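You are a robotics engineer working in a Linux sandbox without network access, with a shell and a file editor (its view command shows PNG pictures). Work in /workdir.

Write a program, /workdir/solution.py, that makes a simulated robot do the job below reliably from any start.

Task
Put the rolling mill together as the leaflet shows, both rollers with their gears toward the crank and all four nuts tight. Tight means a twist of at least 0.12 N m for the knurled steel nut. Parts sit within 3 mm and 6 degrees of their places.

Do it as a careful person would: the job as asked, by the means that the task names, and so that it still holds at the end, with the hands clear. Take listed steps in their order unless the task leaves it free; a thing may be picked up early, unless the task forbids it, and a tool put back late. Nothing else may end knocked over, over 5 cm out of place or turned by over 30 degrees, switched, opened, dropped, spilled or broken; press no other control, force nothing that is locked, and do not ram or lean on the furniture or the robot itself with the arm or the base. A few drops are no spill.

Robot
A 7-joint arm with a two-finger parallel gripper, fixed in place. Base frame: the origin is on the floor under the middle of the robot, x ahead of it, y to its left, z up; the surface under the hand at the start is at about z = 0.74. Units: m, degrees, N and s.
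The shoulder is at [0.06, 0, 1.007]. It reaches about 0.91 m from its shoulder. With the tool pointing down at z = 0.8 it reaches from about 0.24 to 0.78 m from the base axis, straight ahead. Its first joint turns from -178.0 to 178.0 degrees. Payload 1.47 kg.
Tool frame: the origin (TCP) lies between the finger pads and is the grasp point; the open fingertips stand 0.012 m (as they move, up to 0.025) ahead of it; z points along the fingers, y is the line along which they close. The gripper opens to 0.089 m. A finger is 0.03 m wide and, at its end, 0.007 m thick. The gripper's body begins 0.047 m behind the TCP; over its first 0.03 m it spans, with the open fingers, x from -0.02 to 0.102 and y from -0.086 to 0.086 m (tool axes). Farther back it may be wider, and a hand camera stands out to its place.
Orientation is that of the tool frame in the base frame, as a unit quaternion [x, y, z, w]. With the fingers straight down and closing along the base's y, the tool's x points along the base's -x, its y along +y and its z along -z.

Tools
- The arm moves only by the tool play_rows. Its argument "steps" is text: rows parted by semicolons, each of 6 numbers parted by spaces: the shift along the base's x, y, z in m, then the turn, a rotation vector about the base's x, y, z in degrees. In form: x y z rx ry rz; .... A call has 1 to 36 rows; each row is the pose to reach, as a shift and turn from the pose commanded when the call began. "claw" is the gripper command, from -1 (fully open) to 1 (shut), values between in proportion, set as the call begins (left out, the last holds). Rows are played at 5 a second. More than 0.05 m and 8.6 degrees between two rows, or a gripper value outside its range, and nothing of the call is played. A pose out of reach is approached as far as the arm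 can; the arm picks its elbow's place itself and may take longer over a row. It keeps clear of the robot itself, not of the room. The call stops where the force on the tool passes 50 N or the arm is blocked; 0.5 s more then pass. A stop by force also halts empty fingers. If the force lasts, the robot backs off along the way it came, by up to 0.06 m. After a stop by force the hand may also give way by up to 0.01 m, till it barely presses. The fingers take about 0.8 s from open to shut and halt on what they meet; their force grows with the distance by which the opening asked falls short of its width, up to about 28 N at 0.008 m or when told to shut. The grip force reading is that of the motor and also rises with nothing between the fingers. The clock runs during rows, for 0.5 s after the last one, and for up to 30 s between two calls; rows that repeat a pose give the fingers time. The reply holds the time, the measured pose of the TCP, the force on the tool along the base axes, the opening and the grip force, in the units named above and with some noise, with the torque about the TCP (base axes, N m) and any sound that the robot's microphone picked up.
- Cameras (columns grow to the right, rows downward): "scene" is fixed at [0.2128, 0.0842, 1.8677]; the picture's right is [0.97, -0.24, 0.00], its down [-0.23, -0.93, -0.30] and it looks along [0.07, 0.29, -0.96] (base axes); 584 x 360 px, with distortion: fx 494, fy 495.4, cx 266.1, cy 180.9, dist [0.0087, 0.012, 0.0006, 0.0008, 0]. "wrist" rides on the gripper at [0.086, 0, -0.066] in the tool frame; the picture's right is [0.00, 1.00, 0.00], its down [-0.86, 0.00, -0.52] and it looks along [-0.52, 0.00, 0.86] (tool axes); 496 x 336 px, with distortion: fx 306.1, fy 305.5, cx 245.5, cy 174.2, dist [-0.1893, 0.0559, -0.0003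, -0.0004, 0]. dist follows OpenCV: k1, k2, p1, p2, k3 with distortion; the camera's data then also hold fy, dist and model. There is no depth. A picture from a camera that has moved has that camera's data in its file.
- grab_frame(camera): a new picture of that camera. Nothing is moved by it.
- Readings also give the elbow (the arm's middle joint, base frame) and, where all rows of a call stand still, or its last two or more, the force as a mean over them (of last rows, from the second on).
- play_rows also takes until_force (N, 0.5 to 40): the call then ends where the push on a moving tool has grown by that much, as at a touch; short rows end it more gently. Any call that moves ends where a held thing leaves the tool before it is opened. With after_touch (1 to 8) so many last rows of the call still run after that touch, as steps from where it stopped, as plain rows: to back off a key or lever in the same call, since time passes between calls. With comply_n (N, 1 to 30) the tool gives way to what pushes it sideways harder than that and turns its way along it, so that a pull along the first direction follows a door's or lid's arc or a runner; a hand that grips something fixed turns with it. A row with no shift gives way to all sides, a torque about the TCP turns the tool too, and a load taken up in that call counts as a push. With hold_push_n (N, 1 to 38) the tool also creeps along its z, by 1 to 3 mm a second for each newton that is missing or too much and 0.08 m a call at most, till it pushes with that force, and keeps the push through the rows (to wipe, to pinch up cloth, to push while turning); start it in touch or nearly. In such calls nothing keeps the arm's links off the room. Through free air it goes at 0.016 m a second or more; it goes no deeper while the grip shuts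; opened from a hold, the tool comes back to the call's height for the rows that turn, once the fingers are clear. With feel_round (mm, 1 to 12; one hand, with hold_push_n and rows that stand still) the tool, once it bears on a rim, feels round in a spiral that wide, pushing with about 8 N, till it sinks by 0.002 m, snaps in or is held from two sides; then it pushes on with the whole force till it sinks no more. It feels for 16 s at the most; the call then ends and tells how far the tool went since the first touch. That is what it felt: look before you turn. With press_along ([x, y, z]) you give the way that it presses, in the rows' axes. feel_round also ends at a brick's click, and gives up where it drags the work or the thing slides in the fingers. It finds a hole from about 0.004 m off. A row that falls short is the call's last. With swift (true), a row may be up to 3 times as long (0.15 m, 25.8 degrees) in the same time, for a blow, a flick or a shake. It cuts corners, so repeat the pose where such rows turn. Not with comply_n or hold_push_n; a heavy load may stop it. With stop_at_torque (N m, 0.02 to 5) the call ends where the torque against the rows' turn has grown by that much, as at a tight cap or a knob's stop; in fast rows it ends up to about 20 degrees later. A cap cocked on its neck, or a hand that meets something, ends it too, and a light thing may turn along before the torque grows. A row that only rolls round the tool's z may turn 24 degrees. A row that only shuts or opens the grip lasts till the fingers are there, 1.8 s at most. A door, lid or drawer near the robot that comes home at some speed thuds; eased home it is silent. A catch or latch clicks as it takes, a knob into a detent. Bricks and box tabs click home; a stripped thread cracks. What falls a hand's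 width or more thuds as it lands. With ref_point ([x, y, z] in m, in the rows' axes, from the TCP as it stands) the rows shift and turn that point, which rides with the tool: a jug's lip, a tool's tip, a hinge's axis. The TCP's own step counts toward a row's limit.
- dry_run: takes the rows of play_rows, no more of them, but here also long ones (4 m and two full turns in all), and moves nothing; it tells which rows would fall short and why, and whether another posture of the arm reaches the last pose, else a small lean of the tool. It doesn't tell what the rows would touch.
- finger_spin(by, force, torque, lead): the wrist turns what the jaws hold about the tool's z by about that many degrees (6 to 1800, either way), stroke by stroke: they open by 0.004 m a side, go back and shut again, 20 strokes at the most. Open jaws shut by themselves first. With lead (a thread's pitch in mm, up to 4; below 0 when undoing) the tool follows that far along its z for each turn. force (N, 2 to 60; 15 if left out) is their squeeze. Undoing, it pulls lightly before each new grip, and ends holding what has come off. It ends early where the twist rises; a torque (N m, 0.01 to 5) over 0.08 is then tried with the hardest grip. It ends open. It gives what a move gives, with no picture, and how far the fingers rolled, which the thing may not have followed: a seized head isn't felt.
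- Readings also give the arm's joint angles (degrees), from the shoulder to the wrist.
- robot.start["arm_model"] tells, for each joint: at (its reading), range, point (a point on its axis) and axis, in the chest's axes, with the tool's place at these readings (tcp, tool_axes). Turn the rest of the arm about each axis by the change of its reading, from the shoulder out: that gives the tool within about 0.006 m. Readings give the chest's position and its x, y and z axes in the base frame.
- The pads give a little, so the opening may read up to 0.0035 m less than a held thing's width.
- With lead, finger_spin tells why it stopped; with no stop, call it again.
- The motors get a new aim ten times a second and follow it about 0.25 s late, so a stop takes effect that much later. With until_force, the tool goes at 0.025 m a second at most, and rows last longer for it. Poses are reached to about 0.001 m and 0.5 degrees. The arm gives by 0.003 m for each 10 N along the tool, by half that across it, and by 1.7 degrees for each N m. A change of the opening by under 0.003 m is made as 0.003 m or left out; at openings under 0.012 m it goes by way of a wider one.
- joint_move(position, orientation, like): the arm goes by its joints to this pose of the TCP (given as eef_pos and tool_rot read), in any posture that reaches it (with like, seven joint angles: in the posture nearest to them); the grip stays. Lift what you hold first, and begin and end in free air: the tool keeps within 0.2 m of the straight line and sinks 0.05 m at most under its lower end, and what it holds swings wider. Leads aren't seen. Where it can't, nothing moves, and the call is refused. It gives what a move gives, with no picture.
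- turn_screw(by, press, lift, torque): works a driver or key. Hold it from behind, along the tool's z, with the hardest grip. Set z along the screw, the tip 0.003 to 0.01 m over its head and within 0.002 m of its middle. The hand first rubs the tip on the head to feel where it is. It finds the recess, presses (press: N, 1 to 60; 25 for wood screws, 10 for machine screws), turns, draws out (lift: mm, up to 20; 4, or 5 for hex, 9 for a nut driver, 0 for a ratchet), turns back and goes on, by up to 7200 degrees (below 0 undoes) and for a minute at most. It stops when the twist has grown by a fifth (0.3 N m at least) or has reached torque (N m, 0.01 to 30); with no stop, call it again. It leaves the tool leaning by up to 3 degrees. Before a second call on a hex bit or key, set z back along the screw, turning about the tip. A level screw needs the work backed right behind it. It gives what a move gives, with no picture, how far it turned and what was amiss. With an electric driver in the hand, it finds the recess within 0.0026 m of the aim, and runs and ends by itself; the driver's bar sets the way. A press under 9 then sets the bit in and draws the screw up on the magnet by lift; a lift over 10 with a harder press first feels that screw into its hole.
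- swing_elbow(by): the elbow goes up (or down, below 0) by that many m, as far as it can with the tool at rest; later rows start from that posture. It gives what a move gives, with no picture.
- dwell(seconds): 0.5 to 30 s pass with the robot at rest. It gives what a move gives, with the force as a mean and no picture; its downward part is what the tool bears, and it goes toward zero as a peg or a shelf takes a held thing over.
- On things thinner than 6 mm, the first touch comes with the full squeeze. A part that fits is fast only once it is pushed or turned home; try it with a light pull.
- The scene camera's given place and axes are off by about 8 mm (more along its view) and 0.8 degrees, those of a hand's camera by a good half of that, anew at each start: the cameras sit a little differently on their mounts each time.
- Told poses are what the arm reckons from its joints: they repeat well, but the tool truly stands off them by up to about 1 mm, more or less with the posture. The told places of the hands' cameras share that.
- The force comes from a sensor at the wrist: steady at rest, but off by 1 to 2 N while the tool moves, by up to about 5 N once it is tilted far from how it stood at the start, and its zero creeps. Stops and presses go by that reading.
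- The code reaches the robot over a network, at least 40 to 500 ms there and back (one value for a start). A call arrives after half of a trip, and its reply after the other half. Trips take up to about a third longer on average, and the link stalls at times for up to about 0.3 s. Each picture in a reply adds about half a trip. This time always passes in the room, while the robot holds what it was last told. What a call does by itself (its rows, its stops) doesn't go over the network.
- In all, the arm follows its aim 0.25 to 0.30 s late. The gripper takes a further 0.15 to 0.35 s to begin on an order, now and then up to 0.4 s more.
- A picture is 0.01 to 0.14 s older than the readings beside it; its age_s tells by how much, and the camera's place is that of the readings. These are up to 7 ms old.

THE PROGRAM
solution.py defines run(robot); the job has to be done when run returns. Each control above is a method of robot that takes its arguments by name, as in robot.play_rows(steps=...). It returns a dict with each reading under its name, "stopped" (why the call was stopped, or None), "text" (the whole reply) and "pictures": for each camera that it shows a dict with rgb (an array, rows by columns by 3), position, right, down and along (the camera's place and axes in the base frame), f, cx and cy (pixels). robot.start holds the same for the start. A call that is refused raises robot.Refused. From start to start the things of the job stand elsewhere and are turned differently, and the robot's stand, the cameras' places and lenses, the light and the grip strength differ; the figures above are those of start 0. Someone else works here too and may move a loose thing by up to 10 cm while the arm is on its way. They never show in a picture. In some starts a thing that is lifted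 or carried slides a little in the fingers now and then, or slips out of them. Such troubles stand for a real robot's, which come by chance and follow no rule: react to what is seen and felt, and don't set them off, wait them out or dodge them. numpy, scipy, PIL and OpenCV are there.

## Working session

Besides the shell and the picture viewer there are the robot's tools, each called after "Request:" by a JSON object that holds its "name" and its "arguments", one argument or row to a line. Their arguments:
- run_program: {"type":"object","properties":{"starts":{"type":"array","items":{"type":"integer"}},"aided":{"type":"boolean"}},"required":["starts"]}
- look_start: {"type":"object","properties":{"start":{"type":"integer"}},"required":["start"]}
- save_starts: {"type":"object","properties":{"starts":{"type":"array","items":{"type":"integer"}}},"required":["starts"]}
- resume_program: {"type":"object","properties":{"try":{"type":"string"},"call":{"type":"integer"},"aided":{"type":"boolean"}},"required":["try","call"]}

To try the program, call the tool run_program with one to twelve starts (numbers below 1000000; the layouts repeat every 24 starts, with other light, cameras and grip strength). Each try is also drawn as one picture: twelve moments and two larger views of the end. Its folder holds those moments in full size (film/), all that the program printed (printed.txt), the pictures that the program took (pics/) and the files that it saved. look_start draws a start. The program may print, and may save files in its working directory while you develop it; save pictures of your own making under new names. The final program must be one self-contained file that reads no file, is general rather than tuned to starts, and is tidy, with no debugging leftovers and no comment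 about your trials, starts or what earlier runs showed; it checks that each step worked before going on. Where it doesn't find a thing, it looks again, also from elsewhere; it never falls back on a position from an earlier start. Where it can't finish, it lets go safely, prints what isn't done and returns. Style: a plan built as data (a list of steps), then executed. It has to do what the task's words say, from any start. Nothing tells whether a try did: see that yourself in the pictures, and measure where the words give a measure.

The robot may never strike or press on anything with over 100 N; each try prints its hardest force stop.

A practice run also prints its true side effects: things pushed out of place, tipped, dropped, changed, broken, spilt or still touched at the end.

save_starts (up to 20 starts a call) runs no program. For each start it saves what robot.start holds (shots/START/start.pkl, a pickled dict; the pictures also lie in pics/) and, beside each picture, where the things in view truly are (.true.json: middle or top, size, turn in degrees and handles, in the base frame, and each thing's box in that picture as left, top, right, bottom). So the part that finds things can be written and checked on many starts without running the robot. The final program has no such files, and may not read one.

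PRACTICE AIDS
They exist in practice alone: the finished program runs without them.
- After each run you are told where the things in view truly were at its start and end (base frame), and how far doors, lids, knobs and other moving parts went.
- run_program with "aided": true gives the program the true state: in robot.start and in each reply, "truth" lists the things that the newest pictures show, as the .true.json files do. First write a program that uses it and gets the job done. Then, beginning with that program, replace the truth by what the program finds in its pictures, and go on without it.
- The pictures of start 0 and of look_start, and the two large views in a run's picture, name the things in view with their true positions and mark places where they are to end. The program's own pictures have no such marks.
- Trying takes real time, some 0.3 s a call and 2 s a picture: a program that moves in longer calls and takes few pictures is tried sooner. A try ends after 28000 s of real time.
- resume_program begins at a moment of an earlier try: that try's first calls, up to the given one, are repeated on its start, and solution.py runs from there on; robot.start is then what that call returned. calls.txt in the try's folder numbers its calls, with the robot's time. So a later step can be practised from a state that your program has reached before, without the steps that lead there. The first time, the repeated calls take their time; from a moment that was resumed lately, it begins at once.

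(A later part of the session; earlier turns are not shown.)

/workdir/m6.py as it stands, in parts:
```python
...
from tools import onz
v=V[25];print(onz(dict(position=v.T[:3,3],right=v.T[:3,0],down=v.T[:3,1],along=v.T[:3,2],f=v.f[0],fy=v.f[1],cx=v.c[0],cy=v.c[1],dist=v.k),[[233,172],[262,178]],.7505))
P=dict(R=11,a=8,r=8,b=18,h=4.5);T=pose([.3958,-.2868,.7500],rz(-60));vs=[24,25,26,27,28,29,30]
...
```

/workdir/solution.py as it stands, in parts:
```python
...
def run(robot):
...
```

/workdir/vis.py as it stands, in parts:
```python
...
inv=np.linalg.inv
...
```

View /workdir/v/a.png

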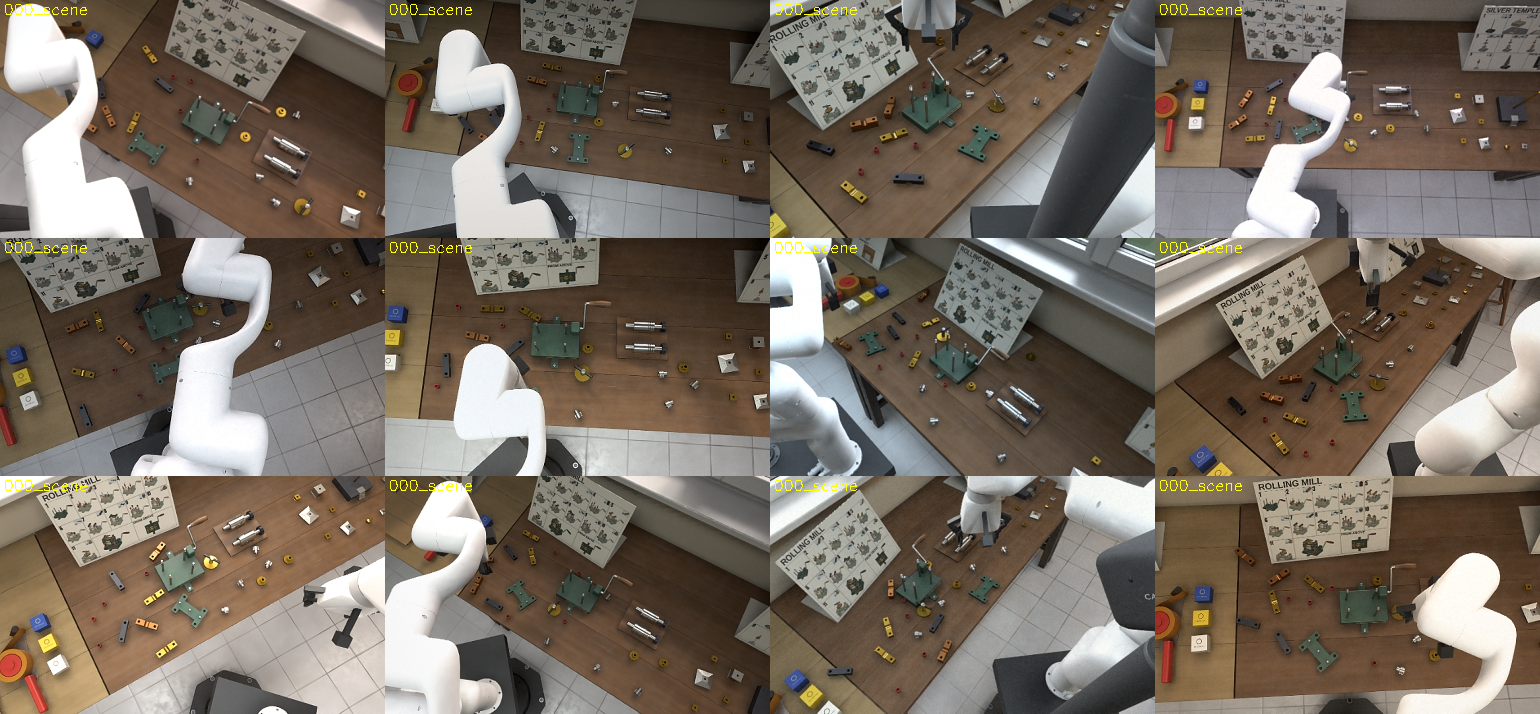

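```bash
mkdir -p /workdir/src && cd /workdir && cat > src/s1_geometry.py <<'E'
"""Puts the rolling mill together in the order of its leaflet.

Lengths are in mm, angles in degrees and forces in N; a pose is a 4 x 4 matrix. The mill's
frame has its origin on the table under the middle of the posts, x toward the crank and z up.
"""
import itertools
from dataclasses import dataclass

import cv2
import numpy as np
from numpy.linalg import inv, norm
from scipy.spatial.transform import Rotation


# ---------------------------------------------------------------------------- geometry

X, Y, Z = np.eye(3)


def pose_of(position=(0, 0, 0), axes=np.eye(3)):
    pose = np.eye(4)
    pose[:3, :3], pose[:3, 3] = axes, position
    return pose


def shift(*xyz):
    return pose_of(np.hstack(xyz))


def turn(axis, degrees):
    return pose_of(axes=Rotation.from_rotvec(axis * degrees, degrees=True).as_matrix())


def twist(motion):
    """The pose for a shift and a rotation vector, given as six numbers."""
    return shift(motion[:3]) @ turn(motion[3:], 1)


def rotation_vector(pose):
    return Rotation.from_matrix(pose[:3, :3]).as_rotvec(degrees=True)


def carry(pose, points):
    return points @ pose[:3, :3].T + pose[:3, 3]


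def heading(vector):
    return np.degrees(np.arctan2(vector[1], vector[0]))


def angle_between(a, b):
    return np.degrees(np.arccos(np.clip(a @ b / norm(a) / norm(b), -1, 1)))


def spread(half, step):
    """Evenly spaced values from -half to half."""
    return np.linspace(-half, half, int(2 * half / step) + 2)


def circle(radius, count):
    angles = np.arange(count) * 2 * np.pi / count
    return radius * np.c_[np.cos(angles), np.sin(angles), np.zeros(count)]


class Solid:
    """A convex piece of a shape. `crisp` is how far its edges are trusted in a picture."""

    def __init__(self, frame, half, crisp):
        self.frame, self.back = frame, inv(frame)
        self.half, self.crisp = np.array(half, float), crisp

    def slabs(self, eye, rays):
        """Where rays, in the solid's own frame, enter and leave each pair of its faces."""
        rays = np.where(abs(rays) < 1e-9, 1e-9, rays)
        a, b = (0.05 - self.half - eye) / rays, (self.half - 0.05 - eye) / rays
        return np.minimum(a, b), np.maximum(a, b)

    def hides(self, eye, points):
        eye = carry(self.back, eye)
        rays = carry(self.back, points) - eye
        enter, leave = self.span(eye, rays)
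        return (enter < leave) & (leave > 0) & (enter < 1 - 0.3 / norm(rays, axis=1))

    def distance(self, points):
        excess = self.excess(carry(self.back, points))
        return norm(np.maximum(excess, 0), axis=1) + np.minimum(excess.max(1), 0)


class Box(Solid):
    def __init__(self, x, y, z, crisp=1.0):
        low, high = np.array([x, y, z], float).T
        super().__init__(shift((low + high) / 2), (high - low) / 2, crisp)
        self.hull = carry(self.frame, self.half * list(itertools.product((-1, 1), repeat=3)))

    def excess(self, points):
        return abs(points) - self.half

    def span(self, eye, rays):
        enter, leave = self.slabs(eye, rays)
        return enter.max(1), leave.min(1)

    def skin(self, step):
        grid = np.stack(np.meshgrid(*(spread(h, step) for h in self.half)), -1).reshape(-1, 3)
        return carry(self.frame, grid[self.excess(grid).max(1) > -1e-6])

    def edges(self, eye, step):
        """Points along the edges, and the way the edge runs at each."""
        points, ways = [], []
        for axis, way in enumerate((X, Y, Z)):
            along = spread(max(self.half[axis] - step / 2, 0), step)[:, None] * way
            for corner in self.hull[self.hull[:, axis] > self.frame[axis, 3]]:
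                points.append(corner - way * self.half[axis] + along)
                ways.append(np.tile(way, (len(along), 1)))
        return np.vstack(points), np.vstack(ways)


class Rod(Solid):
    """A cylinder between two points; with next to no length, it marks the rim of a hole."""

    def __init__(self, start, end, radius, crisp=1.0):
        start, end = np.array(start, float), np.array(end, float)
        axes = Rotation.align_vectors([end - start], [Z])[0].as_matrix()
        super().__init__(pose_of((start + end) / 2, axes), (radius, radius, norm(end - start) / 2), crisp)
        self.hull = carry(self.frame, np.vstack([circle(radius, 16) + k * self.half[2] * Z for k in (-1, 1)]))

    def excess(self, points):
        return np.c_[norm(points[:, :2], axis=1), abs(points[:, 2])] - self.half[1:]

    def span(self, eye, rays):
        enter, leave = self.slabs(eye, rays)
        a, b = (rays[:, :2] ** 2).sum(1) + 1e-12, rays[:, :2] @ eye[:2]
        root = np.sqrt(np.maximum(b * b - a * (eye[:2] @ eye[:2] - (self.half[0] - 0.05) ** 2), 0))
        return np.maximum(enter[:, 2], (-b - root) / a), np.minimum(leave[:, 2], (-b + root) / a)

    def skin(self, step):
        radius, _, half = self.half
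        rings = [(radius, z) for z in spread(half, step)]
        rings += [(r, z) for r in np.arange(step / 2, radius, step) for z in (-half, half)]
        return carry(self.frame, np.vstack([circle(r, int(6.3 * r / step) + 1) + z * Z for r, z in rings]))

    def edges(self, eye, step):
        """Points along the rims and the two sides seen from the eye, and the way they run."""
        radius, _, half = self.half
        rim = circle(radius, max(12, int(6.3 * radius / step)))
        ends = (-half, half) if half > 0.1 else (half,)
        points, ways = [rim + z * Z for z in ends], [np.cross(Z, rim) / radius for _ in ends]
        eye = carry(self.back, eye) * (1, 1, 0)
        if half > 0.1 and norm(eye) > radius:
            along = spread(max(half - step / 2, 0), step)[:, None] * Z
            for side in (-1, 1):
                graze = turn(Z, side * np.degrees(np.arccos(radius / norm(eye))))
                points.append(carry(graze, eye * radius / norm(eye)) + along)
                ways.append(np.tile(Z, (len(along), 1)))
        return carry(self.frame, np.vstack(points)), np.vstack(ways) @ self.frame[:3, :3].T


def peg(x, y, radius, bottom, top, crisp=1.0):
    return Rod((x, y, bottom), (x, y, top), radius, crisp)


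def hole(x, y, radius, z, crisp=2.0):
    return Rod((x, y, z - 0.01), (x, y, z + 0.01), radius, crisp)


def hull_of(shape, pose):
    return carry(pose, np.vstack([solid.hull for solid in shape]))
E
cat > src/s3_vision.py <<'E'


# ------------------------------------------------------------------------------ vision

def camera_pose(picture):
    axes = Rotation.from_matrix(np.array([picture['right'], picture['down'], picture['along']]).T)
    return pose_of(1000 * np.array(picture['position']), axes.as_matrix())


class View:
    """A picture with the distortion taken out, and the pose of the camera that took it."""

    def __init__(self, picture, correction=np.eye(4)):
        rgb = np.asarray(picture['rgb'], np.float32)
        size = np.array(rgb.shape[1::-1])
        lens = np.array([[picture['f'], 0, picture['cx']],
                         [0, picture.get('fy', picture['f']), picture['cy']], [0, 0, 1]])
        self.lens = lens.copy()
        self.lens[:2, 2] += size // 12
        u, v = cv2.initUndistortRectifyMap(lens, np.array(picture.get('dist', [0] * 5), float), None, self.lens,
                                           tuple(size + size // 12 * 2), cv2.CV_32FC1)
        self.rgb = np.maximum(cv2.remap(cv2.GaussianBlur(rgb, (0, 0), 0.6), u, v, cv2.INTER_CUBIC,
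                                        borderMode=cv2.BORDER_REPLICATE), 0)
        self.blind = (u < 2) | (v < 2) | (u > size[0] - 3) | (v > size[1] - 3)
        self.told = camera_pose(picture)
        self.pose = self.told @ correction
        self.colours = {}

    def pixels(self, points, pose=np.eye(4)):
        seen = carry(inv(self.pose) @ pose, points) @ self.lens.T
        return seen[..., :2] / np.maximum(seen[..., 2:], 10)

    def on_level(self, pixel, height):
        """The point at that height which the pixel shows."""
        ray = self.pose[:3, :3] @ inv(self.lens) @ (*pixel, 1)
        return self.pose[:3, 3] + ray * (height - self.pose[2, 3]) / min(ray[2], -0.05)

    def scale(self, point):
        """Pixels per mm at that point."""
        return self.lens[0, 0] / max(carry(inv(self.pose), point)[2], 10)

    def silhouette(self, shape, pose, corner=(0, 0), size=None):
        mask = np.zeros(self.blind.shape if size is None else size[::-1], np.uint8)
        for solid in shape:
            points = np.clip(self.pixels(solid.hull, pose) - corner, -9000, 9000)
            cv2.fillConvexPoly(mask, cv2.convexHull(np.int32(np.round(points * 16))), 1, shift=4)
        return mask


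def sample(image, pixels, outside=0):
    """Values of an image at pixels given as an array of n by m by 2."""
    return cv2.remap(np.float32(image), np.float32(pixels), None, cv2.INTER_LINEAR, borderValue=outside)


def outline(view, shape, pose, others):
    """The edges of a shape that a view shows: points, their pixels, normals there, and weights."""
    eye = carry(inv(pose), view.pose[:3, 3])
    step = 3 / view.scale(pose[:3, 3])
    pieces = [(*solid.edges(eye, step), solid.crisp) for solid in shape if solid.crisp]
    points, ways = (np.vstack([piece[k] for piece in pieces]) for k in (0, 1))
    weights = np.hstack([np.full(len(piece[0]), piece[2]) for piece in pieces])
    pixels = view.pixels(points, pose)
    shown = sample(view.blind, pixels[None], 1)[0] < 0.1
    for solids, where in [(shape, pose), *others]:
        for solid in solids:
            shown[shown] = ~solid.hides(carry(inv(where), view.pose[:3, 3]), carry(inv(where) @ pose, points[shown]))
    ways = view.pixels(points + 0.1 * ways, pose) - pixels
    normals = ways[:, ::-1] * (-1, 1) / (norm(ways, axis=1, keepdims=True) + 1e-9)
    return points[shown], pixels[shown], normals[shown], weights[shown]


def seek_edges(view, pixels, normals, reach, colour=None, mask=None):
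    """How far along each normal the picture has an edge, and how clear that edge is.

    On the border of the mask, an edge counts for more where the colour lies on its inner side.
    """
    steps = np.arange(-reach - 3, reach + 3.1, 0.5)
    lines = pixels[:, None] + normals[:, None] * steps[:, None]
    beside = normals[:, None, ::-1] * (1, -1)
    profile = sum(sample(view.rgb, lines + k * beside) for k in (-1, 0, 1)) / 3
    profile /= profile.mean((1, 2), keepdims=True) + 40
    slope = norm(profile[:, 6:-4] - profile[:, 4:-6], axis=2)
    before, middle, after, steps = slope[:, :-2], slope[:, 1:-1], slope[:, 2:], steps[6:-6]
    favour = np.ones_like(middle)
    if colour:
        inner = sample(mask, pixels[:, None] + normals[:, None] * [[-2.5], [2.5]]) @ (1, -1)
        total = np.cumsum(sample(view.colours[colour], lines), axis=1)
        fall = (2 * total[:, 6:-6] - total[:, :-12] - total[:, 12:]) / 6
        favour = np.where(abs(inner[:, None]) > 0.9, np.clip(0.3 + fall * inner[:, None], 0.05, 1), 1)
    score = ((middle >= before) & (middle > after)) * np.sqrt(middle) * favour * np.exp(-(steps / reach) ** 2)
    best = np.arange(len(pixels)), score.argmax(1)
    bend = np.minimum(before[best] - 2 * middle[best] + after[best], -1e-9)
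    offsets = steps[best[1]] + np.clip(0.25 * (before[best] - after[best]) / bend, -0.25, 0.25)
    return offsets, np.clip((middle[best] - 0.02) / 0.1, 0, 1) * (score[best] > 0) * favour[best]


def solve(slopes, offsets, weights, width, stiffness):
    """Least squares that discount offsets much wider than `width`."""
    change = np.zeros(slopes.shape[1])
    for _ in range(6):
        trust = weights / (1 + ((offsets - slopes @ change) / width) ** 2) ** 1.5
        change = np.linalg.solve(slopes.T @ (slopes * trust[:, None]) + stiffness * np.eye(len(change)),
                                 slopes.T @ (trust * offsets))
    return change


def pixel_slopes(view, points, normals, motions):
    """How points, in the camera's frame, move along their normals under each of the motions."""
    seen = points @ view.lens.T
    slopes = []
    for motion in motions:
        moved = (motion[:3] + np.cross(np.radians(motion[3:]), points)) @ view.lens.T
        flow = (moved[:, :2] - seen[:, :2] * moved[:, 2:] / seen[:, 2:]) / seen[:, 2:]
        slopes.append((flow * normals).sum(1))
    return np.array(slopes).T


def motions_in(frame, freedoms):
    """Unit shifts and turns (named x, y, z and a, b, c) of a frame, seen from its parent."""
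    motions = []
    for letter in freedoms:
        index = 'xyzabc'.index(letter)
        axis = frame[:3, index % 3]
        motions.append(np.r_[axis, 0, 0, 0] if index < 3 else np.r_[np.cross(frame[:3, 3], np.radians(axis)), axis])
    return np.array(motions)


def fit(views, shape, pose, freedoms, axes=np.eye(4), colour=None, others=(), reaches=(4, 3, 2, 1.5),
        calibrate=False):
    """Moves a shape, with the given freedoms along `axes`, till its edges lie on those in the views.

    Returns its pose and the share of its edges that were found. With `calibrate`, the views'
    cameras are moved on their common mount as well.
    """
    share = 0
    for reach in reaches:
        pivot = pose_of(pose[:3, 3], axes[:3, :3])
        rows = []
        for view in views:
            points, pixels, normals, weights = outline(view, shape, pose, others)
            if len(points) < 8:
                continue
            mask = view.silhouette(shape, pose) if colour else None
            offsets, clear = seek_edges(view, pixels, normals, reach, colour, mask)
            motions = motions_in(inv(view.pose) @ pivot, freedoms)
            if calibrate:
                motions = np.vstack([motions, -np.eye(6)])
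            slopes = pixel_slopes(view, carry(inv(view.pose) @ pose, points), normals, motions)
            rows.append((slopes, offsets, weights, clear))
        if not rows:
            return pose, 0
        slopes, offsets, weights, clear = (np.concatenate(column) for column in zip(*rows))
        change = solve(slopes, offsets, weights * clear, reach / 3, 0.05)
        share = np.average((abs(offsets - slopes @ change) < 0.8) & (clear > 0.15), weights=weights)
        pose = pivot @ twist(change[:len(freedoms)] @ motions_in(np.eye(4), freedoms)) @ inv(pivot) @ pose
        if calibrate:
            for view in views:
                view.pose = view.pose @ twist(change[-6:])
    return pose, share


def match(view, shape, poses, colour, region):
    """Slides each pose of a shape over a region of the view; gives the best score and its pose.

    The score runs up to 1, for a silhouette that is full of the colour with none around it.
    """
    evidence = np.where(view.blind, 0, 2 * view.colours[colour] - 1).astype(np.float32)
    left, top, width, height = region
    best = -1, None
    for pose in poses:
        pixels = view.pixels(hull_of(shape, pose))
        corner = np.floor(pixels.min(0)) - 5
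        size = np.minimum(np.ceil(pixels.max(0)) + 6 - corner, 600).astype(int)
        mask = view.silhouette(shape, pose, corner, size)
        ring = cv2.dilate(mask, np.ones((3, 3)), iterations=4) - mask
        kernel = np.float32(mask / max(mask.sum(), 1) - ring / max(ring.sum(), 1)) / 2
        origin = np.array([left, top]) - size // 2
        window = cv2.warpAffine(evidence, np.c_[np.eye(2), -origin], tuple(size + (width, height)))
        _, score, _, spot = cv2.minMaxLoc(cv2.matchTemplate(window, kernel, cv2.TM_CCORR))
        if score > best[0]:
            middle = hull_of(shape, pose).mean(0)
            moved = view.on_level(view.pixels(middle) + origin + spot - corner, middle[2])
            best = score, shift(moved - middle) @ pose
    return best
E
cat > src/s2_models.py <<'E'


# ------------------------------------------------------------------ the mill and its parts

POSTS = [(-45, 30), (45, 30), (-45, -30), (45, -30)]
BASE_TOP, POST_TOP = 24, 128

MILL_BASE = [Box((-66, 91), (-48, 61), (0, BASE_TOP), crisp=0.1), Box((0.5, 23.5), (-84, 96), (0, 6), crisp=0.5),
             Box((63, 90), (26, 59), (BASE_TOP, 66), crisp=0)]
MILL = MILL_BASE + [Rod((98, 42, 54), (105, 108, 102), 6, crisp=0), Rod((100, 109, 103), (187, 109, 103), 12, crisp=0)]
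MILL += [peg(x, y, 3.75, BASE_TOP, 113) for x, y in POSTS] + [peg(x, y, 4, 113, 126, crisp=0) for x, y in POSTS]
MILL += [hole(x, y, 3, POST_TOP, crisp=3) for x, y in POSTS]


def hand_shape(width):
    """The gripper in the tool's frame, at that opening."""
    return []
E
cat > dev.py <<'E'
import glob,json,pickle,os,time,sys
import cv2
src=''.join(open(f).read() for f in sorted(glob.glob('/workdir/src/s[0-9]_*.py')))
exec(compile(src,'all.py','exec'))
np.set_printoptions(precision=2,suppress=True,linewidth=170)
def load(path):
    p=json.load(open(path.replace('.png','.json')));p['rgb']=cv2.imread(path)[:,:,::-1].copy();return p
def truth(s):
    out={}
    for f in glob.glob(f'/workdir/shots/{s}/pics/*.true.json'):
        t=json.load(open(f));t=t['things'] if isinstance(t,dict) else t
        for x in t: out[(x['name'],tuple(x.get('centre',x.get('top',[0]))))]=x
    return list(out.values())
def overlay(view,items,sc=2,roi=None,others=()):
    im=cv2.resize(np.clip(255*(view.rgb[:,:,::-1]/255.)**.8,0,255).astype(np.uint8),None,fx=sc,fy=sc,interpolation=cv2.INTER_CUBIC)
    for so,T in items:
        keep=[s.crisp for s in so]
        for s in so:s.crisp=1
        uv=outline(view,so,T,others)[1]
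        for s,k in zip(so,keep):s.crisp=k
        for p in (uv+.5)*sc-.5: cv2.circle(im,(int(round(p[0])),int(round(p[1]))),1 if sc>2.5 else 0,(255,0,255),-1)
    if roi is not None:
        x,y,w,h=[int(v*sc) for v in roi]; im=cv2.getRectSubPix(im,(w,h),(x,y))
    return im
def grid(ims,cols,out):
    H=max(i.shape[0] for i in ims);W=max(i.shape[1] for i in ims)
    ims=[cv2.copyMakeBorder(i,0,H-i.shape[0],0,W-i.shape[1],0) for i in ims]
    while len(ims)%cols: ims.append(ims[0]*0)
    cv2.imwrite(out,np.vstack([np.hstack(ims[i:i+cols]) for i in range(0,len(ims),cols)]))
def label(im,t,y=12):
    cv2.putText(im,str(t),(2,y),0,0.42,(0,255,255),1);return im
def show(T): return np.r_[T[:3,3],rotation_vector(T)]
E
cat > t1.py <<'E'
from dev import *
def green(v):
    c=np.log(v.rgb+10);return np.clip((c[...,1]-c[...,0]-0.03)/0.1,0,1)
out={};ims=[]
for s in range(12):
    t0=time.time()
    fs=sorted(glob.glob(f'runs/008_start{s}/pics/*_wrist.png'))[1:]
    _,x,y,a=open(f'runs/008_start{s}/printed.txt').readline().split()
    M0=shift(float(x)*1000,float(y)*1000,740)@turn(Z,float(a))
    V=[View(load(f)) for f in fs[:8]]
    for v in V:
        v.colours['green']=green(v)
        v.blind|=cv2.dilate(cv2.morphologyEx(np.uint8((v.rgb.max(2)-v.rgb.min(2)<18)&(v.rgb.max(2)<130)),cv2.MORPH_OPEN,np.ones((15,15))),np.ones((7,7)))>0
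    # coarse: each view's own match
    A=[];b=[]
    for v in V:
        c=v.pixels(np.array([10,0,20.]),M0)
        sc,T=match(v,MILL_BASE,[M0],'green',(int(c[0])-50,int(c[1])-50,100,100))
        pts=hull_of(MILL_BASE[:1],np.eye(4))
        for n in ([1,0],[0,1]):
            N=np.tile(n,(8,1))
            A.append(pixel_slopes(v,carry(inv(v.pose)@M0,pts),N,np.vstack([motions_in(inv(v.pose)@M0,'xy'),-np.eye(6)[:3]])).mean(0));b.append(((v.pixels(pts,T)-v.pixels(pts,M0))@n).mean())
    ch=solve(np.array(A),np.array(b),np.ones(len(b)),5,.05)
    M=M0@shift(ch[0],ch[1],0)
    for v in V: v.pose=v.pose@shift(ch[2:])
    M,sh=fit(V,MILL,M,'xyc',reaches=(10,8,6,4),calibrate=True)
    M,sh=fit(V,MILL,M,'xyzc',reaches=(4,3,2,2,1.5,1.5),calibrate=True)
    cal=inv(V[0].told)@V[0].pose
    print(s,'coarse',ch,'M',show(inv(M0)@M),'cal',show(cal),round(sh,2),round(time.time()-t0,1))
    out[s]=(M,cal)
    v=V[s%8];ims.append(overlay(v,[(MILL,M)],1.5,(*v.pixels(np.array([10,0,60.]),M),260,260)))
pickle.dump(out,open('cal.pkl','wb'));grid(ims,4,'v/a.png')
E
python3 t1.py
```

```text
0 coarse [ 0.44 -0.34  0.01  1.09 -5.73] M [-0.1  -0.4   1.43  0.    0.    0.09] cal [-0.16  2.26 -6.56  0.02 -0.03  0.09] 0.88 0.9
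1 coarse [ 0.05 -0.21 -1.54  1.88 -1.33] M [ 0.57  0.41  1.41  0.    0.   -0.24] cal [-0.82 -0.4   0.86 -0.39 -0.17  0.29] 0.89 1.0
2 coarse [ 0.26 -1.31 -2.91  1.05  2.05] M [ 1.13  0.05  0.86  0.    0.   -0.2 ] cal [-4.23 -1.27  6.78 -0.41  0.26  0.04] 0.91 0.9
3 coarse [-2.08 -1.45 -3.64  1.34 -1.7 ] M [-1.21 -1.12  0.57  0.    0.    0.13] cal [-4.75 -1.38 -0.22 -0.52  0.24 -0.36] 0.88 0.9
4 coarse [-0.19  0.33  1.44 -0.19 -4.16] M [-0.44 -0.06  1.58  0.    0.    0.02] cal [-0.55  2.38 -5.29  0.33  0.39 -0.02] 0.89 1.0
5 coarse [ 0.2   0.72  2.97 -2.7  -5.15] M [ 0.08  0.07  0.85  0.    0.   -0.08] cal [ 2.24 -2.74 -4.06 -0.05  0.14  0.06] 0.89 0.9
6 coarse [-2.77 -3.75 -2.51 -2.85 -1.95] M [ 0.32 -1.07  1.24  0.    0.    0.06] cal [-4.79 -1.44 10.87  0.08  0.05 -0.13] 0.89 0.9
7 coarse [ 0.71 -0.11  0.64 -0.95 -1.44] M [ 1.16 -0.31  1.5   0.    0.   -0.11] cal [-1.1  -1.73  3.68 -0.25  0.34 -0.55] 0.87 0.9
8 coarse [-1.15 -0.93  3.67 -0.94 -2.51] M [-1.15 -0.34  0.7   0.    0.    0.34] cal [-0.02 -2.92 -1.27 -0.4   0.64  0.18] 0.88 1.0
9 coarse [ 0.64  0.32 -4.98 -2.83  0.55] M [ 0.69  0.68 -0.13  0.    0.    0.01] cal [-4.22 -1.76  4.26  0.27 -0.16  0.32] 0.88 0.8
10 coarse [-0.04  1.27 -3.8   4.74 -2.64] M [0.15 0.69 1.36 0.   0.   0.44] cal [-2.42  3.55 -4.77 -0.47 -0.23 -0.59] 0.78 0.9
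11 coarse [ 1.   -0.17 -2.81  4.48 -0.87] M [ 1.46  0.01  1.03  0.    0.   -0.02] cal [-1.04 -0.11  0.04 -0.85 -0.4   0.42] 0.84 0.9
```

View /workdir/v/a.png

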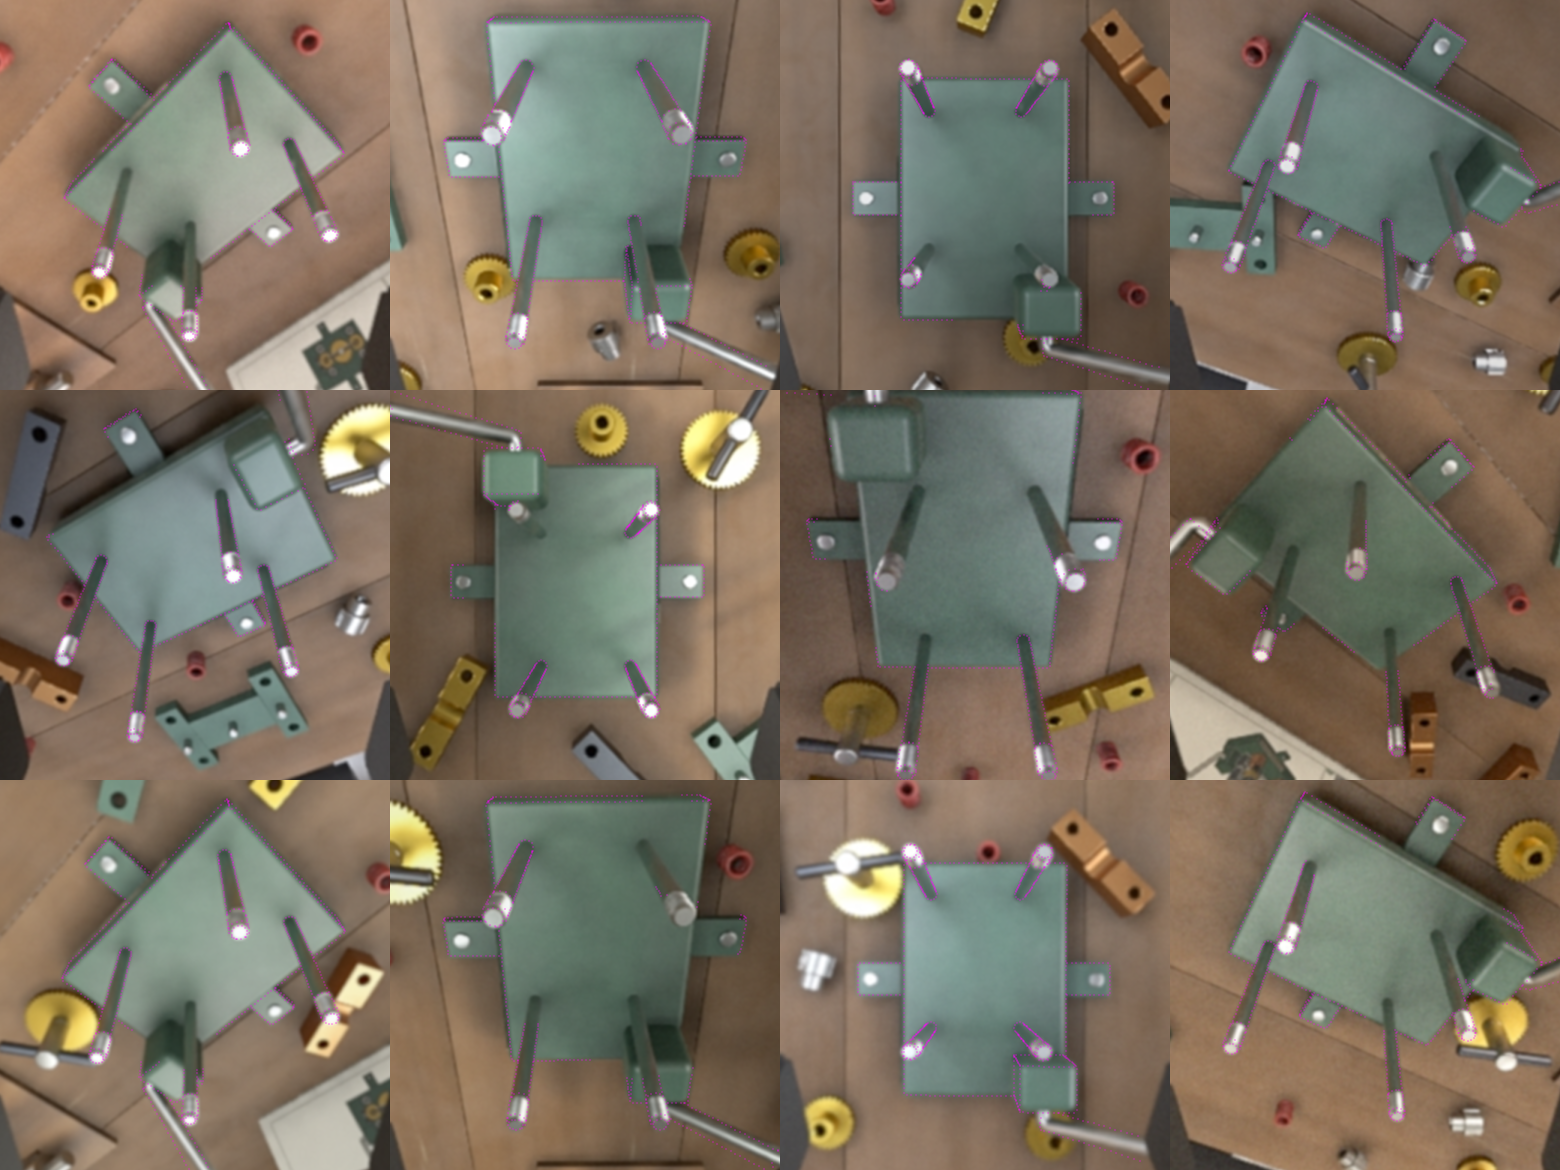

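```bash
cd /workdir && cat > t2.py <<'E'
from dev import *
C=pickle.load(open('cal.pkl','rb'))
print([ (t['name'],t['centre'],t.get('yaw'),t.get('size')) for t in truth(0) if 'bearing' in t['name'] or 'bridge' in t['name'] or 'handle' in t['name']])
print(set(t['name'] for s in range(12) for t in truth(s)))
shp={'tall bronze bearing':[Box((-10,10),(-40,40),(0,26))],'low brass bearing':[Box((-10,10),(-40,40),(0,16))],'dark bearing cap':[Box((-10,10),(-40,40),(0,18))],
'red spring':[peg(0,0,7.5,0,20)],'small brass gear':[peg(0,0,17,0,8)],'large gear with handle':[peg(0,0,25,0,8)],'green top bridge':[Box((-34,34),(-19,19),(0,12))],'steel roller':[Rod((-33,0,25),(33,0,25),17)]}
D={k:[] for k in list(shp)+['wood','light']}
for s in range(12):
    M,cal=C[s]
    fs=sorted(glob.glob(f'runs/008_start{s}/pics/*_wrist.png'))[1:]
    V=[View(load(f),cal) for f in fs]
    ring=carry(M,np.vstack([circle(r,200) for r in (125,140,155)]))
    wood=np.median(np.vstack([sample(v.rgb,v.pixels(ring)[None])[0][sample(v.blind,v.pixels(ring)[None],1)[0]<.1] for v in V[:8]]),0)
    base=np.median(np.vstack([sample(v.rgb,v.pixels(circle(15,50)+24*Z,M)[None])[0] for v in V[:8]]),0)
    print(s,'wood',wood,'base',base,np.log(wood/base))
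    for v in V:
        h=v.rgb.shape[0];v.blind[int(h*.63):]=True
        f=np.log((v.rgb+10)/(wood+10))
        allm=v.silhouette(MILL,M)
        for t in truth(s):
            if t['name'] not in shp: continue
            T=shift(t['centre'][0]*1000,t['centre'][1]*1000,M[2,3])@turn(Z,t['yaw']+(90 if 'roller' in t['name'] else 0))
            if carry(inv(v.pose),T[:3,3])[2]<100: continue
            m=cv2.erode(v.silhouette(shp[t['name']],T),np.ones((5,5)))>0
            x=f[m&~v.blind&(allm==0)]
            if len(x): D[t['name']].append(x[np.random.randint(len(x),size=100)])
        for k,u0,u1 in(('wood',-340,500),('light',-440,-380)):
            P=carry(M,np.c_[np.random.uniform(u0,u1,2000),np.random.uniform(-240,180,2000),np.zeros(2000)]);uv=v.pixels(P)[None]
            ok=(sample(v.blind|(allm>0),uv,1)[0]<.1)
            D[k].append(sample(f,uv)[0][ok][:200])
pickle.dump(D,open('col.pkl','wb'))
ims=[]
for k,x in D.items():
    x=np.vstack(x);a=x[:,0]-x[:,1];b=x[:,1]-x[:,2];L=x[:,1]
    for (p,q,rg) in ((a,b,((-1,1.25),(-1,1.75))),):
        H=np.histogram2d(q,p,bins=(275,225),range=rg[::-1])[0][::-1]
        im=cv2.applyColorMap(np.uint8(255*np.log1p(H)/np.log1p(H.max())),cv2.COLORMAP_INFERNO)
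        im[175::1000,::4]=200;im[::4,100]=200
        for g in (-.5,.5,1,1.5): im[int(175-g*100),::10]=120; im[::10,min(224,int(100+g*100))]=120
        ims.append(label(im,k))
    print(k,'a',np.percentile(a,[5,25,50,75,95]),'b',np.percentile(b,[5,25,50,75,95]),'L',np.percentile(L,[5,25,50,75,95]))
grid(ims,5,'v/a.png')
E
python3 t2.py
```

```text
[('tall bronze bearing', [0.004, 0.476, 0.753], 43.0, [0.02, 0.08, 0.026]), ('low brass bearing', [0.285, 0.698, 0.748], -160.0, [0.02, 0.08, 0.016]), ('dark bearing cap', [0.08, 0.607, 0.749], -3.0, [0.02, 0.08, 0.018]), ('tall bronze bearing', [0.087, 0.487, 0.753], 13.0, [0.02, 0.08, 0.026]), ('low brass bearing', [0.168, 0.445, 0.748], -36.0, [0.02, 0.08, 0.016]), ('dark bearing cap', [0.309, 0.562, 0.749], -144.0, [0.02, 0.08, 0.018]), ('green top bridge', [0.193, 0.344, 0.752], 133.0, [0.112, 0.08, 0.024]), ('large gear with handle', [0.654, 0.019, 0.766], -149.0, [0.068, 0.052, 0.052])]
{'small brass gear', 'green top bridge', 'tall bronze bearing', 'large gear with handle', 'steel roller', 'low brass bearing', 'red spring', 'dark bearing cap'}
0 wood [147.1  106.98  80.9 ] base [124.79 145.47 127.05] [ 0.16 -0.31 -0.45]
1 wood [136.32 112.94  90.81] base [121.93 153.11 141.4 ] [ 0.11 -0.3  -0.44]
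2 wood [95.69 77.43 61.32] base [ 78.9  101.76  94.64] [ 0.19 -0.27 -0.43]
3 wood [98.78 80.29 65.82] base [ 82.29 106.84  98.81] [ 0.18 -0.29 -0.41]
4 wood [96.49 77.99 63.44] base [ 87.23 112.56 105.41] [ 0.1  -0.37 -0.51]
5 wood [108.64  87.74  64.16] base [ 98.77 125.57 107.87] [ 0.1  -0.36 -0.52]
6 wood [107.86  84.04  65.26] base [ 94.55 114.36 107.2 ] [ 0.13 -0.31 -0.5 ]
7 wood [99.14 74.89 53.43] base [ 88.17 103.66  84.54] [ 0.12 -0.33 -0.46]
8 wood [130.19 104.7   78.42] base [112.41 140.94 123.32] [ 0.15 -0.3  -0.45]
9 wood [107.92  85.54  63.45] base [ 87.1  109.42  94.67] [ 0.21 -0.25 -0.4 ]
10 wood [110.7   87.81  69.58] base [ 93.86 119.69 113.58] [ 0.16 -0.31 -0.49]
11 wood [121.33  91.48  64.29] base [ 99.17 119.84  99.16] [ 0.2  -0.27 -0.43]
tall bronze bearing a [0.01 0.13 0.19 0.33 0.42] b [0.11 0.24 0.28 0.43 0.59] L [-1.06 -0.71 -0.15  0.22  0.64]
low brass bearing a [-0.17 -0.03  0.02  0.15  0.26] b [0.18 0.54 0.66 0.81 1.13] L [-0.94 -0.5   0.05  0.42  0.82]
dark bearing cap a [-0.28 -0.25 -0.22 -0.13  0.02] b [-0.33 -0.31 -0.29 -0.21 -0.04] L [-1.37 -0.8  -0.26  0.    0.31]
red spring a [0.25 0.41 0.51 0.61 0.8 ] b [-0.2  -0.17 -0.15 -0.12 -0.06] L [-1.72 -0.9  -0.6  -0.35 -0.07]
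small brass gear a [-0.18 -0.02  0.03  0.1   0.21] b [0.18 0.6  0.71 0.86 1.41] L [-0.69 -0.17  0.1   0.44  0.86]
large gear with handle a [-0.23 -0.09 -0.03  0.01  0.04] b [-0.24  0.3   0.6   0.68  0.73] L [-0.33 -0.01  0.23  0.63  0.99]
green top bridge a [-0.5  -0.45 -0.41 -0.38 -0.32] b [-0.19 -0.16 -0.13 -0.11 -0.07] L [-0.17  0.25  0.35  0.45  0.59]
steel roller a [-0.23 -0.18 -0.12 -0.01  0.09] b [-0.25 -0.2  -0.14 -0.03  0.13] L [-0.68 -0.28  0.03  0.43  0.91]
wood a [-0.17 -0.    0.02  0.04  0.07] b [-0.12 -0.03 -0.01  0.02  0.09] L [-0.44 -0.16 -0.    0.13  0.31]
light a [-0.1  -0.06 -0.    0.03  0.05] b [-0.07 -0.01  0.02  0.05  0.09] L [-0.5  -0.15  0.03  0.23  0.48]
```

View /workdir/v/a.png

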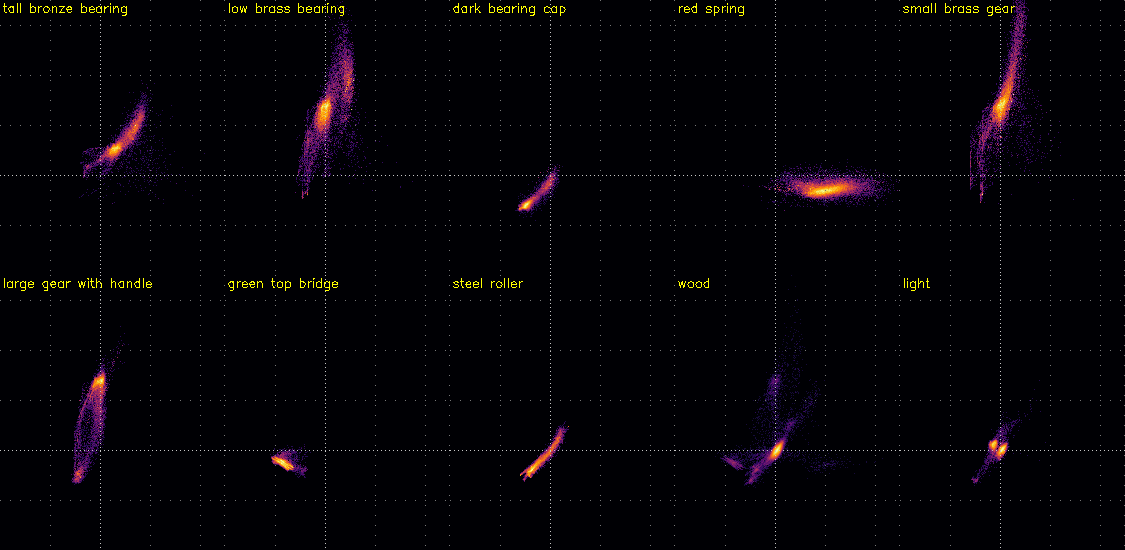

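```bash
cd /workdir && cat > src/s2_models.py <<'E'


# ------------------------------------------------------------------ the mill and its parts

POSTS = [(-45, 30), (45, 30), (-45, -30), (45, -30)]
BASE_TOP, POST_TOP = 24, 128

MILL_BASE = [Box((-66, 91), (-48, 61), (0, BASE_TOP), crisp=0.1), Box((0.5, 23.5), (-84, 96), (0, 6), crisp=0.5),
             Box((63, 90), (26, 59), (BASE_TOP, 66), crisp=0)]
MILL = MILL_BASE + [Rod((90, 42, 54), (106, 42, 54), 8, crisp=0), Rod((100, 42, 54), (105, 108, 102), 6, crisp=0),
                    Rod((100, 109, 103), (187, 109, 103), 12, crisp=0)]
MILL += [peg(x, y, 3.75, BASE_TOP, 113) for x, y in POSTS] + [peg(x, y, 4, 113, POST_TOP - 2, crisp=0) for x, y in POSTS]
MILL += [hole(x, y, 3, POST_TOP, crisp=3) for x, y in POSTS] + [peg(12, y, 4.5, 6, 10, crisp=0) for y in (-74, 86)]
TRAY = [Box((226, 376), (-36, 96), (0, 5))]

UPRIGHT, LYING, OVER = np.eye(4), turn(Y, 90), turn(Y, 180)


@dataclass(eq=False)
class Grip:
    """The jaws close along `axis` to `width`, on the patch between two corners."""
    axis: np.ndarray
    width: float
    low: tuple
    high: tuple


@dataclass(eq=False)
class Kind:
    """A kind of part. It looks the same after a turn by `symmetry` about its z."""
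    name: str
    patches: dict
    symmetry: int
    grips: list
    rests: list

    def __post_init__(self):
        self.shape = [solid for solids in self.patches.values() for solid in solids]
        self.colour = next(iter(self.patches))
        self.rests = [shift(0, 0, -hull_of(self.shape, rest)[:, 2].min()) @ rest for rest in self.rests]


def bearing(name, colour, height):
    shape = [Box((-10, 10), (-40, -7.7), (0, height)), Box((-10, 10), (7.7, 40), (0, height)),
             Box((-10, 10), (-8, 8), (0, height - 8), crisp=0), hole(0, -30, 4.6, height), hole(0, 30, 4.6, height)]
    return Kind(name, {colour: shape}, 180, bar_grips(height), [UPRIGHT])


def bar_grips(height):
    return [Grip(X, 20, (0, -40, 0), (0, 40, height)), Grip(Y, 80, (-10, 0, 0), (10, 0, height))]


TALL_BEARING = bearing('tall bearing', 'bronze', 26)
LOW_BEARING = bearing('low bearing', 'brass', 16)
CAP = Kind('bearing cap', {'grey': [Box((-10, 10), (-40, 40), (0, 18)), hole(0, -30, 4.6, 18), hole(0, 30, 4.6, 18)]},
           180, bar_grips(18), [UPRIGHT])
ROLLER = Kind('roller', {'grey': [peg(0, 0, 17.5, -33, 33), peg(0, 0, 8, -60, 58), peg(0, 0, 17.5, 58, 70)]},
              15, [Grip(Y, 35, (0, 0, -25), (0, 0, 33))], [LYING])
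SPRING = Kind('spring', {'red': [peg(0, 0, 7.5, 0, 20), hole(0, 0, 5, 20, crisp=1)]},
              15, [Grip(Y, 15, (0, 0, 0), (0, 0, 20))], [UPRIGHT])
BRIDGE = Kind('bridge', {'green': [Box((-34, 34), (-19, 19), (0, 12)), Box((34, 56), (-40, 40), (0, 12)),
                                   Box((-56, -34), (-40, 40), (0, 12)), *(hole(x, y, 4.6, 12) for x, y in POSTS),
                                   *(peg(x, 0, 3.75, 12, 24, crisp=0.3) for x in (-45, 0, 45))]},
              180, [Grip(Y, 38, (-30, 0, 0), (30, 0, 12))], [UPRIGHT])
NUT = Kind('nut', {'steel': [peg(0, 0, 7.5, 0, 10.5), peg(0, 0, 10.5, 10.5, 25.5)]},
           15, [Grip(Y, 21, (0, 0, 10.5), (0, 0, 25.5))], [LYING])
SMALL_GEAR = Kind('small gear', {'brass': [peg(0, 0, 17.5, 0, 8, crisp=0.5), peg(0, 0, 8.6, 8, 24), hole(0, 0, 4.4, 24)]},
                  15, [Grip(Y, 17.2, (0, 0, 8), (0, 0, 24))], [UPRIGHT])
LARGE_GEAR = Kind('large gear', {'brass': [peg(0, 0, 26, 0, 8, crisp=0.5), peg(0, 0, 7.6, 8, 52)],
                                 'grey': [Rod((-34, 0, 44.5), (34, 0, 44.5), 4)]},
                  180, [Grip(Y, 15.2, (0, 0, 12), (0, 0, 40))], [UPRIGHT])
KINDS = [ROLLER, BRIDGE, LARGE_GEAR, TALL_BEARING, LOW_BEARING, CAP, SMALL_GEAR, SPRING, NUT]


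def fingertip(width):
    """How far the fingertips stand ahead of the TCP; they swing on links."""
    return np.sqrt(55 ** 2 - (width / 2 - 9) ** 2) - 30


def jaws(width):
    """The fingers, their links and the palm in the tool's frame, at that opening."""
    tip, half = fingertip(width), width / 2
    shape = [Box((-20, 20), (-half - 42, half + 42), (-77, -47))]
    for side in (-1, 1):
        shape += [Box((-x, x), sorted((side * half, side * (half + thick))), (-47, tip - behind))
                  for x, thick, behind in ((15, 7, 0), (15, 13, 15), (18, 20, 38))]
    return shape


WRIST = [Box((-38, 38), (-65, 65), (-150, -77)), Box((66, 104), (-20, 20), (-90, -47)),
         Box((20, 104), (-12, 12), (-130, -90)), peg(0, 0, 48, -290, -150)]
E
python3 - <<'E'
import re
s=open('/workdir/src/s3_vision.py').read()
i=s.index('def match(')
s=s[:i]+'''def ramp(value, low, high):
    return np.clip((value - low) / (high - low), 0, 1)


def colours_of(rgb, wood):
    """How far each pixel has each of the parts' colours, judged against the table's wood."""
    red, green, blue = np.moveaxis(np.log((cv2.GaussianBlur(rgb, (0, 0), 0.7) + 10) / (wood + 10)), 2, 0)
    warm, yellow = red - blue, 2 * green - red - blue
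    glare = ramp(rgb[..., 0], 235, 250)
    grey = ramp(-warm, 0.14, 0.34) * ramp(-yellow, -0.22, -0.12)
    return {'bronze': np.maximum(ramp(warm, 0.16, 0.32) * ramp(-yellow, -0.42, -0.28) * ramp(yellow, -0.25, -0.1), glare),
            'brass': np.maximum(ramp(yellow, 0.2, 0.4) * ramp(warm, -0.15, 0.1), glare),
            'green': ramp(green - red, 0.16, 0.3) * ramp(yellow, 0.08, 0.18) * ramp(-warm, 0.1, 0.25),
            'red': ramp(-yellow, 0.18, 0.45) * ramp(red - green, 0.05, 0.2),
            'grey': np.maximum(grey, glare),
            'steel': np.maximum(ramp(-warm, 0.08, 0.28) * ramp(-yellow, -0.22, -0.12), glare)}


def stencils(view, patches, pose):
    """The corner of a window round a part, and for each colour its silhouette and a rim round that."""
    pixels = view.pixels(np.vstack([hull_of(shape, pose) for shape in patches.values()]))
    corner = np.floor(pixels.min(0)) - 5
    size = np.minimum(np.ceil(pixels.max(0)) + 6 - corner, 700).astype(int)
    masks = {colour: view.silhouette(shape, pose, corner, size) for colour, shape in patches.items()}
    return corner, size, {colour: (mask, cv2.dilate(mask, np.ones((3, 3)), iterations=4) - mask)
                          for colour, mask in masks.items()}


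def window(image, corner, size):
    return cv2.warpAffine(np.float32(image), np.c_[np.eye(2), -np.asarray(corner)], tuple(size))


def agreement(view, patches, pose, masked):
    """How well a part at that pose explains the view (1 at best), and how much of it shows."""
    corner, size, masks = stencils(view, patches, pose)
    clear = window(~masked, corner, size)
    scores, shown = [], []
    for colour, (inside, rim) in masks.items():
        seen = window(view.colours[colour], corner, size) * clear
        scores.append((seen * inside).sum() / max((clear * inside).sum(), 1) - (seen * rim).sum() / max((clear * rim).sum(), 1))
        shown.append((clear * inside).sum() / max(inside.sum(), 1))
    return np.mean(scores), np.mean(shown)


def match(view, patches, poses, region, masked):
    """Slides each pose of a part over a region of the view; gives the best score and its pose."""
    evidence = {colour: np.where(masked, 0, view.colours[colour] - 0.5) for colour in patches}
    best = -1, None
    for pose in poses:
        corner, size, masks = stencils(view, patches, pose)
        origin = np.array(region[:2]) - size // 2
        response = sum(cv2.matchTemplate(window(evidence[colour], origin, size + region[2:]),
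                                         np.float32(inside / max(inside.sum(), 1) - rim / max(rim.sum(), 1)), cv2.TM_CCORR)
                       for colour, (inside, rim) in masks.items())
        _, score, _, spot = cv2.minMaxLoc(response / len(masks))
        if score > best[0]:
            middle = hull_of(next(iter(patches.values())), pose).mean(0)
            best = score, shift(view.on_level(view.pixels(middle) + origin + spot - corner, middle[2]) - middle) @ pose
    return best


def blobs(view, colour, masked):
    """The boxes, areas and middles of the unmasked patches of a colour, the largest first."""
    mask = cv2.morphologyEx(np.uint8((view.colours[colour] > 0.5) & ~masked), cv2.MORPH_OPEN, np.ones((2, 2)))
    _, _, stats, middles = cv2.connectedComponentsWithStats(cv2.morphologyEx(mask, cv2.MORPH_CLOSE, np.ones((5, 5))))
    return sorted(zip(stats[1:, :4], stats[1:, 4], middles[1:]), key=lambda blob: -blob[1])
'''
open('/workdir/src/s3_vision.py','w').write(s)
E
cat >> dev.py <<'E'
MOUNT=pose_of((86,0,-66),Rotation.from_matrix(np.array([[0,1,0],[-.856,0,-.517],[-.517,0,.856]]).T).as_matrix())
def survey_views(s):
    M,cal=pickle.load(open('/workdir/cal.pkl','rb'))[s]
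    fs=sorted(glob.glob(f'/workdir/runs/008_start{s}/pics/*_wrist.png'))[1:]
    V=[View(load(f),cal) for f in fs]
    ring=carry(M,np.vstack([circle(r,200) for r in (125,140,155)]))
    wood=np.median(np.vstack([sample(v.rgb,v.pixels(ring)[None])[0][sample(v.blind,v.pixels(ring)[None],1)[0]<.1] for v in V[:8]]),0)
    for v in V:
        v.colours=colours_of(v.rgb,wood); v.tool=v.told@inv(MOUNT)
    return M,V
E
cat > t3.py <<'E'
from dev import *
ims=[]
for s,k in ((0,9),(2,8),(6,15),(10,14)):
    M,V=survey_views(s);v=V[k]
    im=overlay(v,[(jaws(89),v.tool),(MILL+TRAY,M)],1.35)
    c=v.colours
    m=c['bronze'][...,None]*[0,128,255]+c['brass'][...,None]*[0,255,255]+c['green'][...,None]*[0,200,0]+c['red'][...,None]*[0,0,255]+c['steel'][...,None]*[255,100,100]
    ims+=[im,cv2.resize(np.uint8(np.clip(m,0,255)),None,fx=1.35,fy=1.35)]
grid(ims[:6],2,'v/a.png')
E
python3 t3.py
```

```text
(no output)
```

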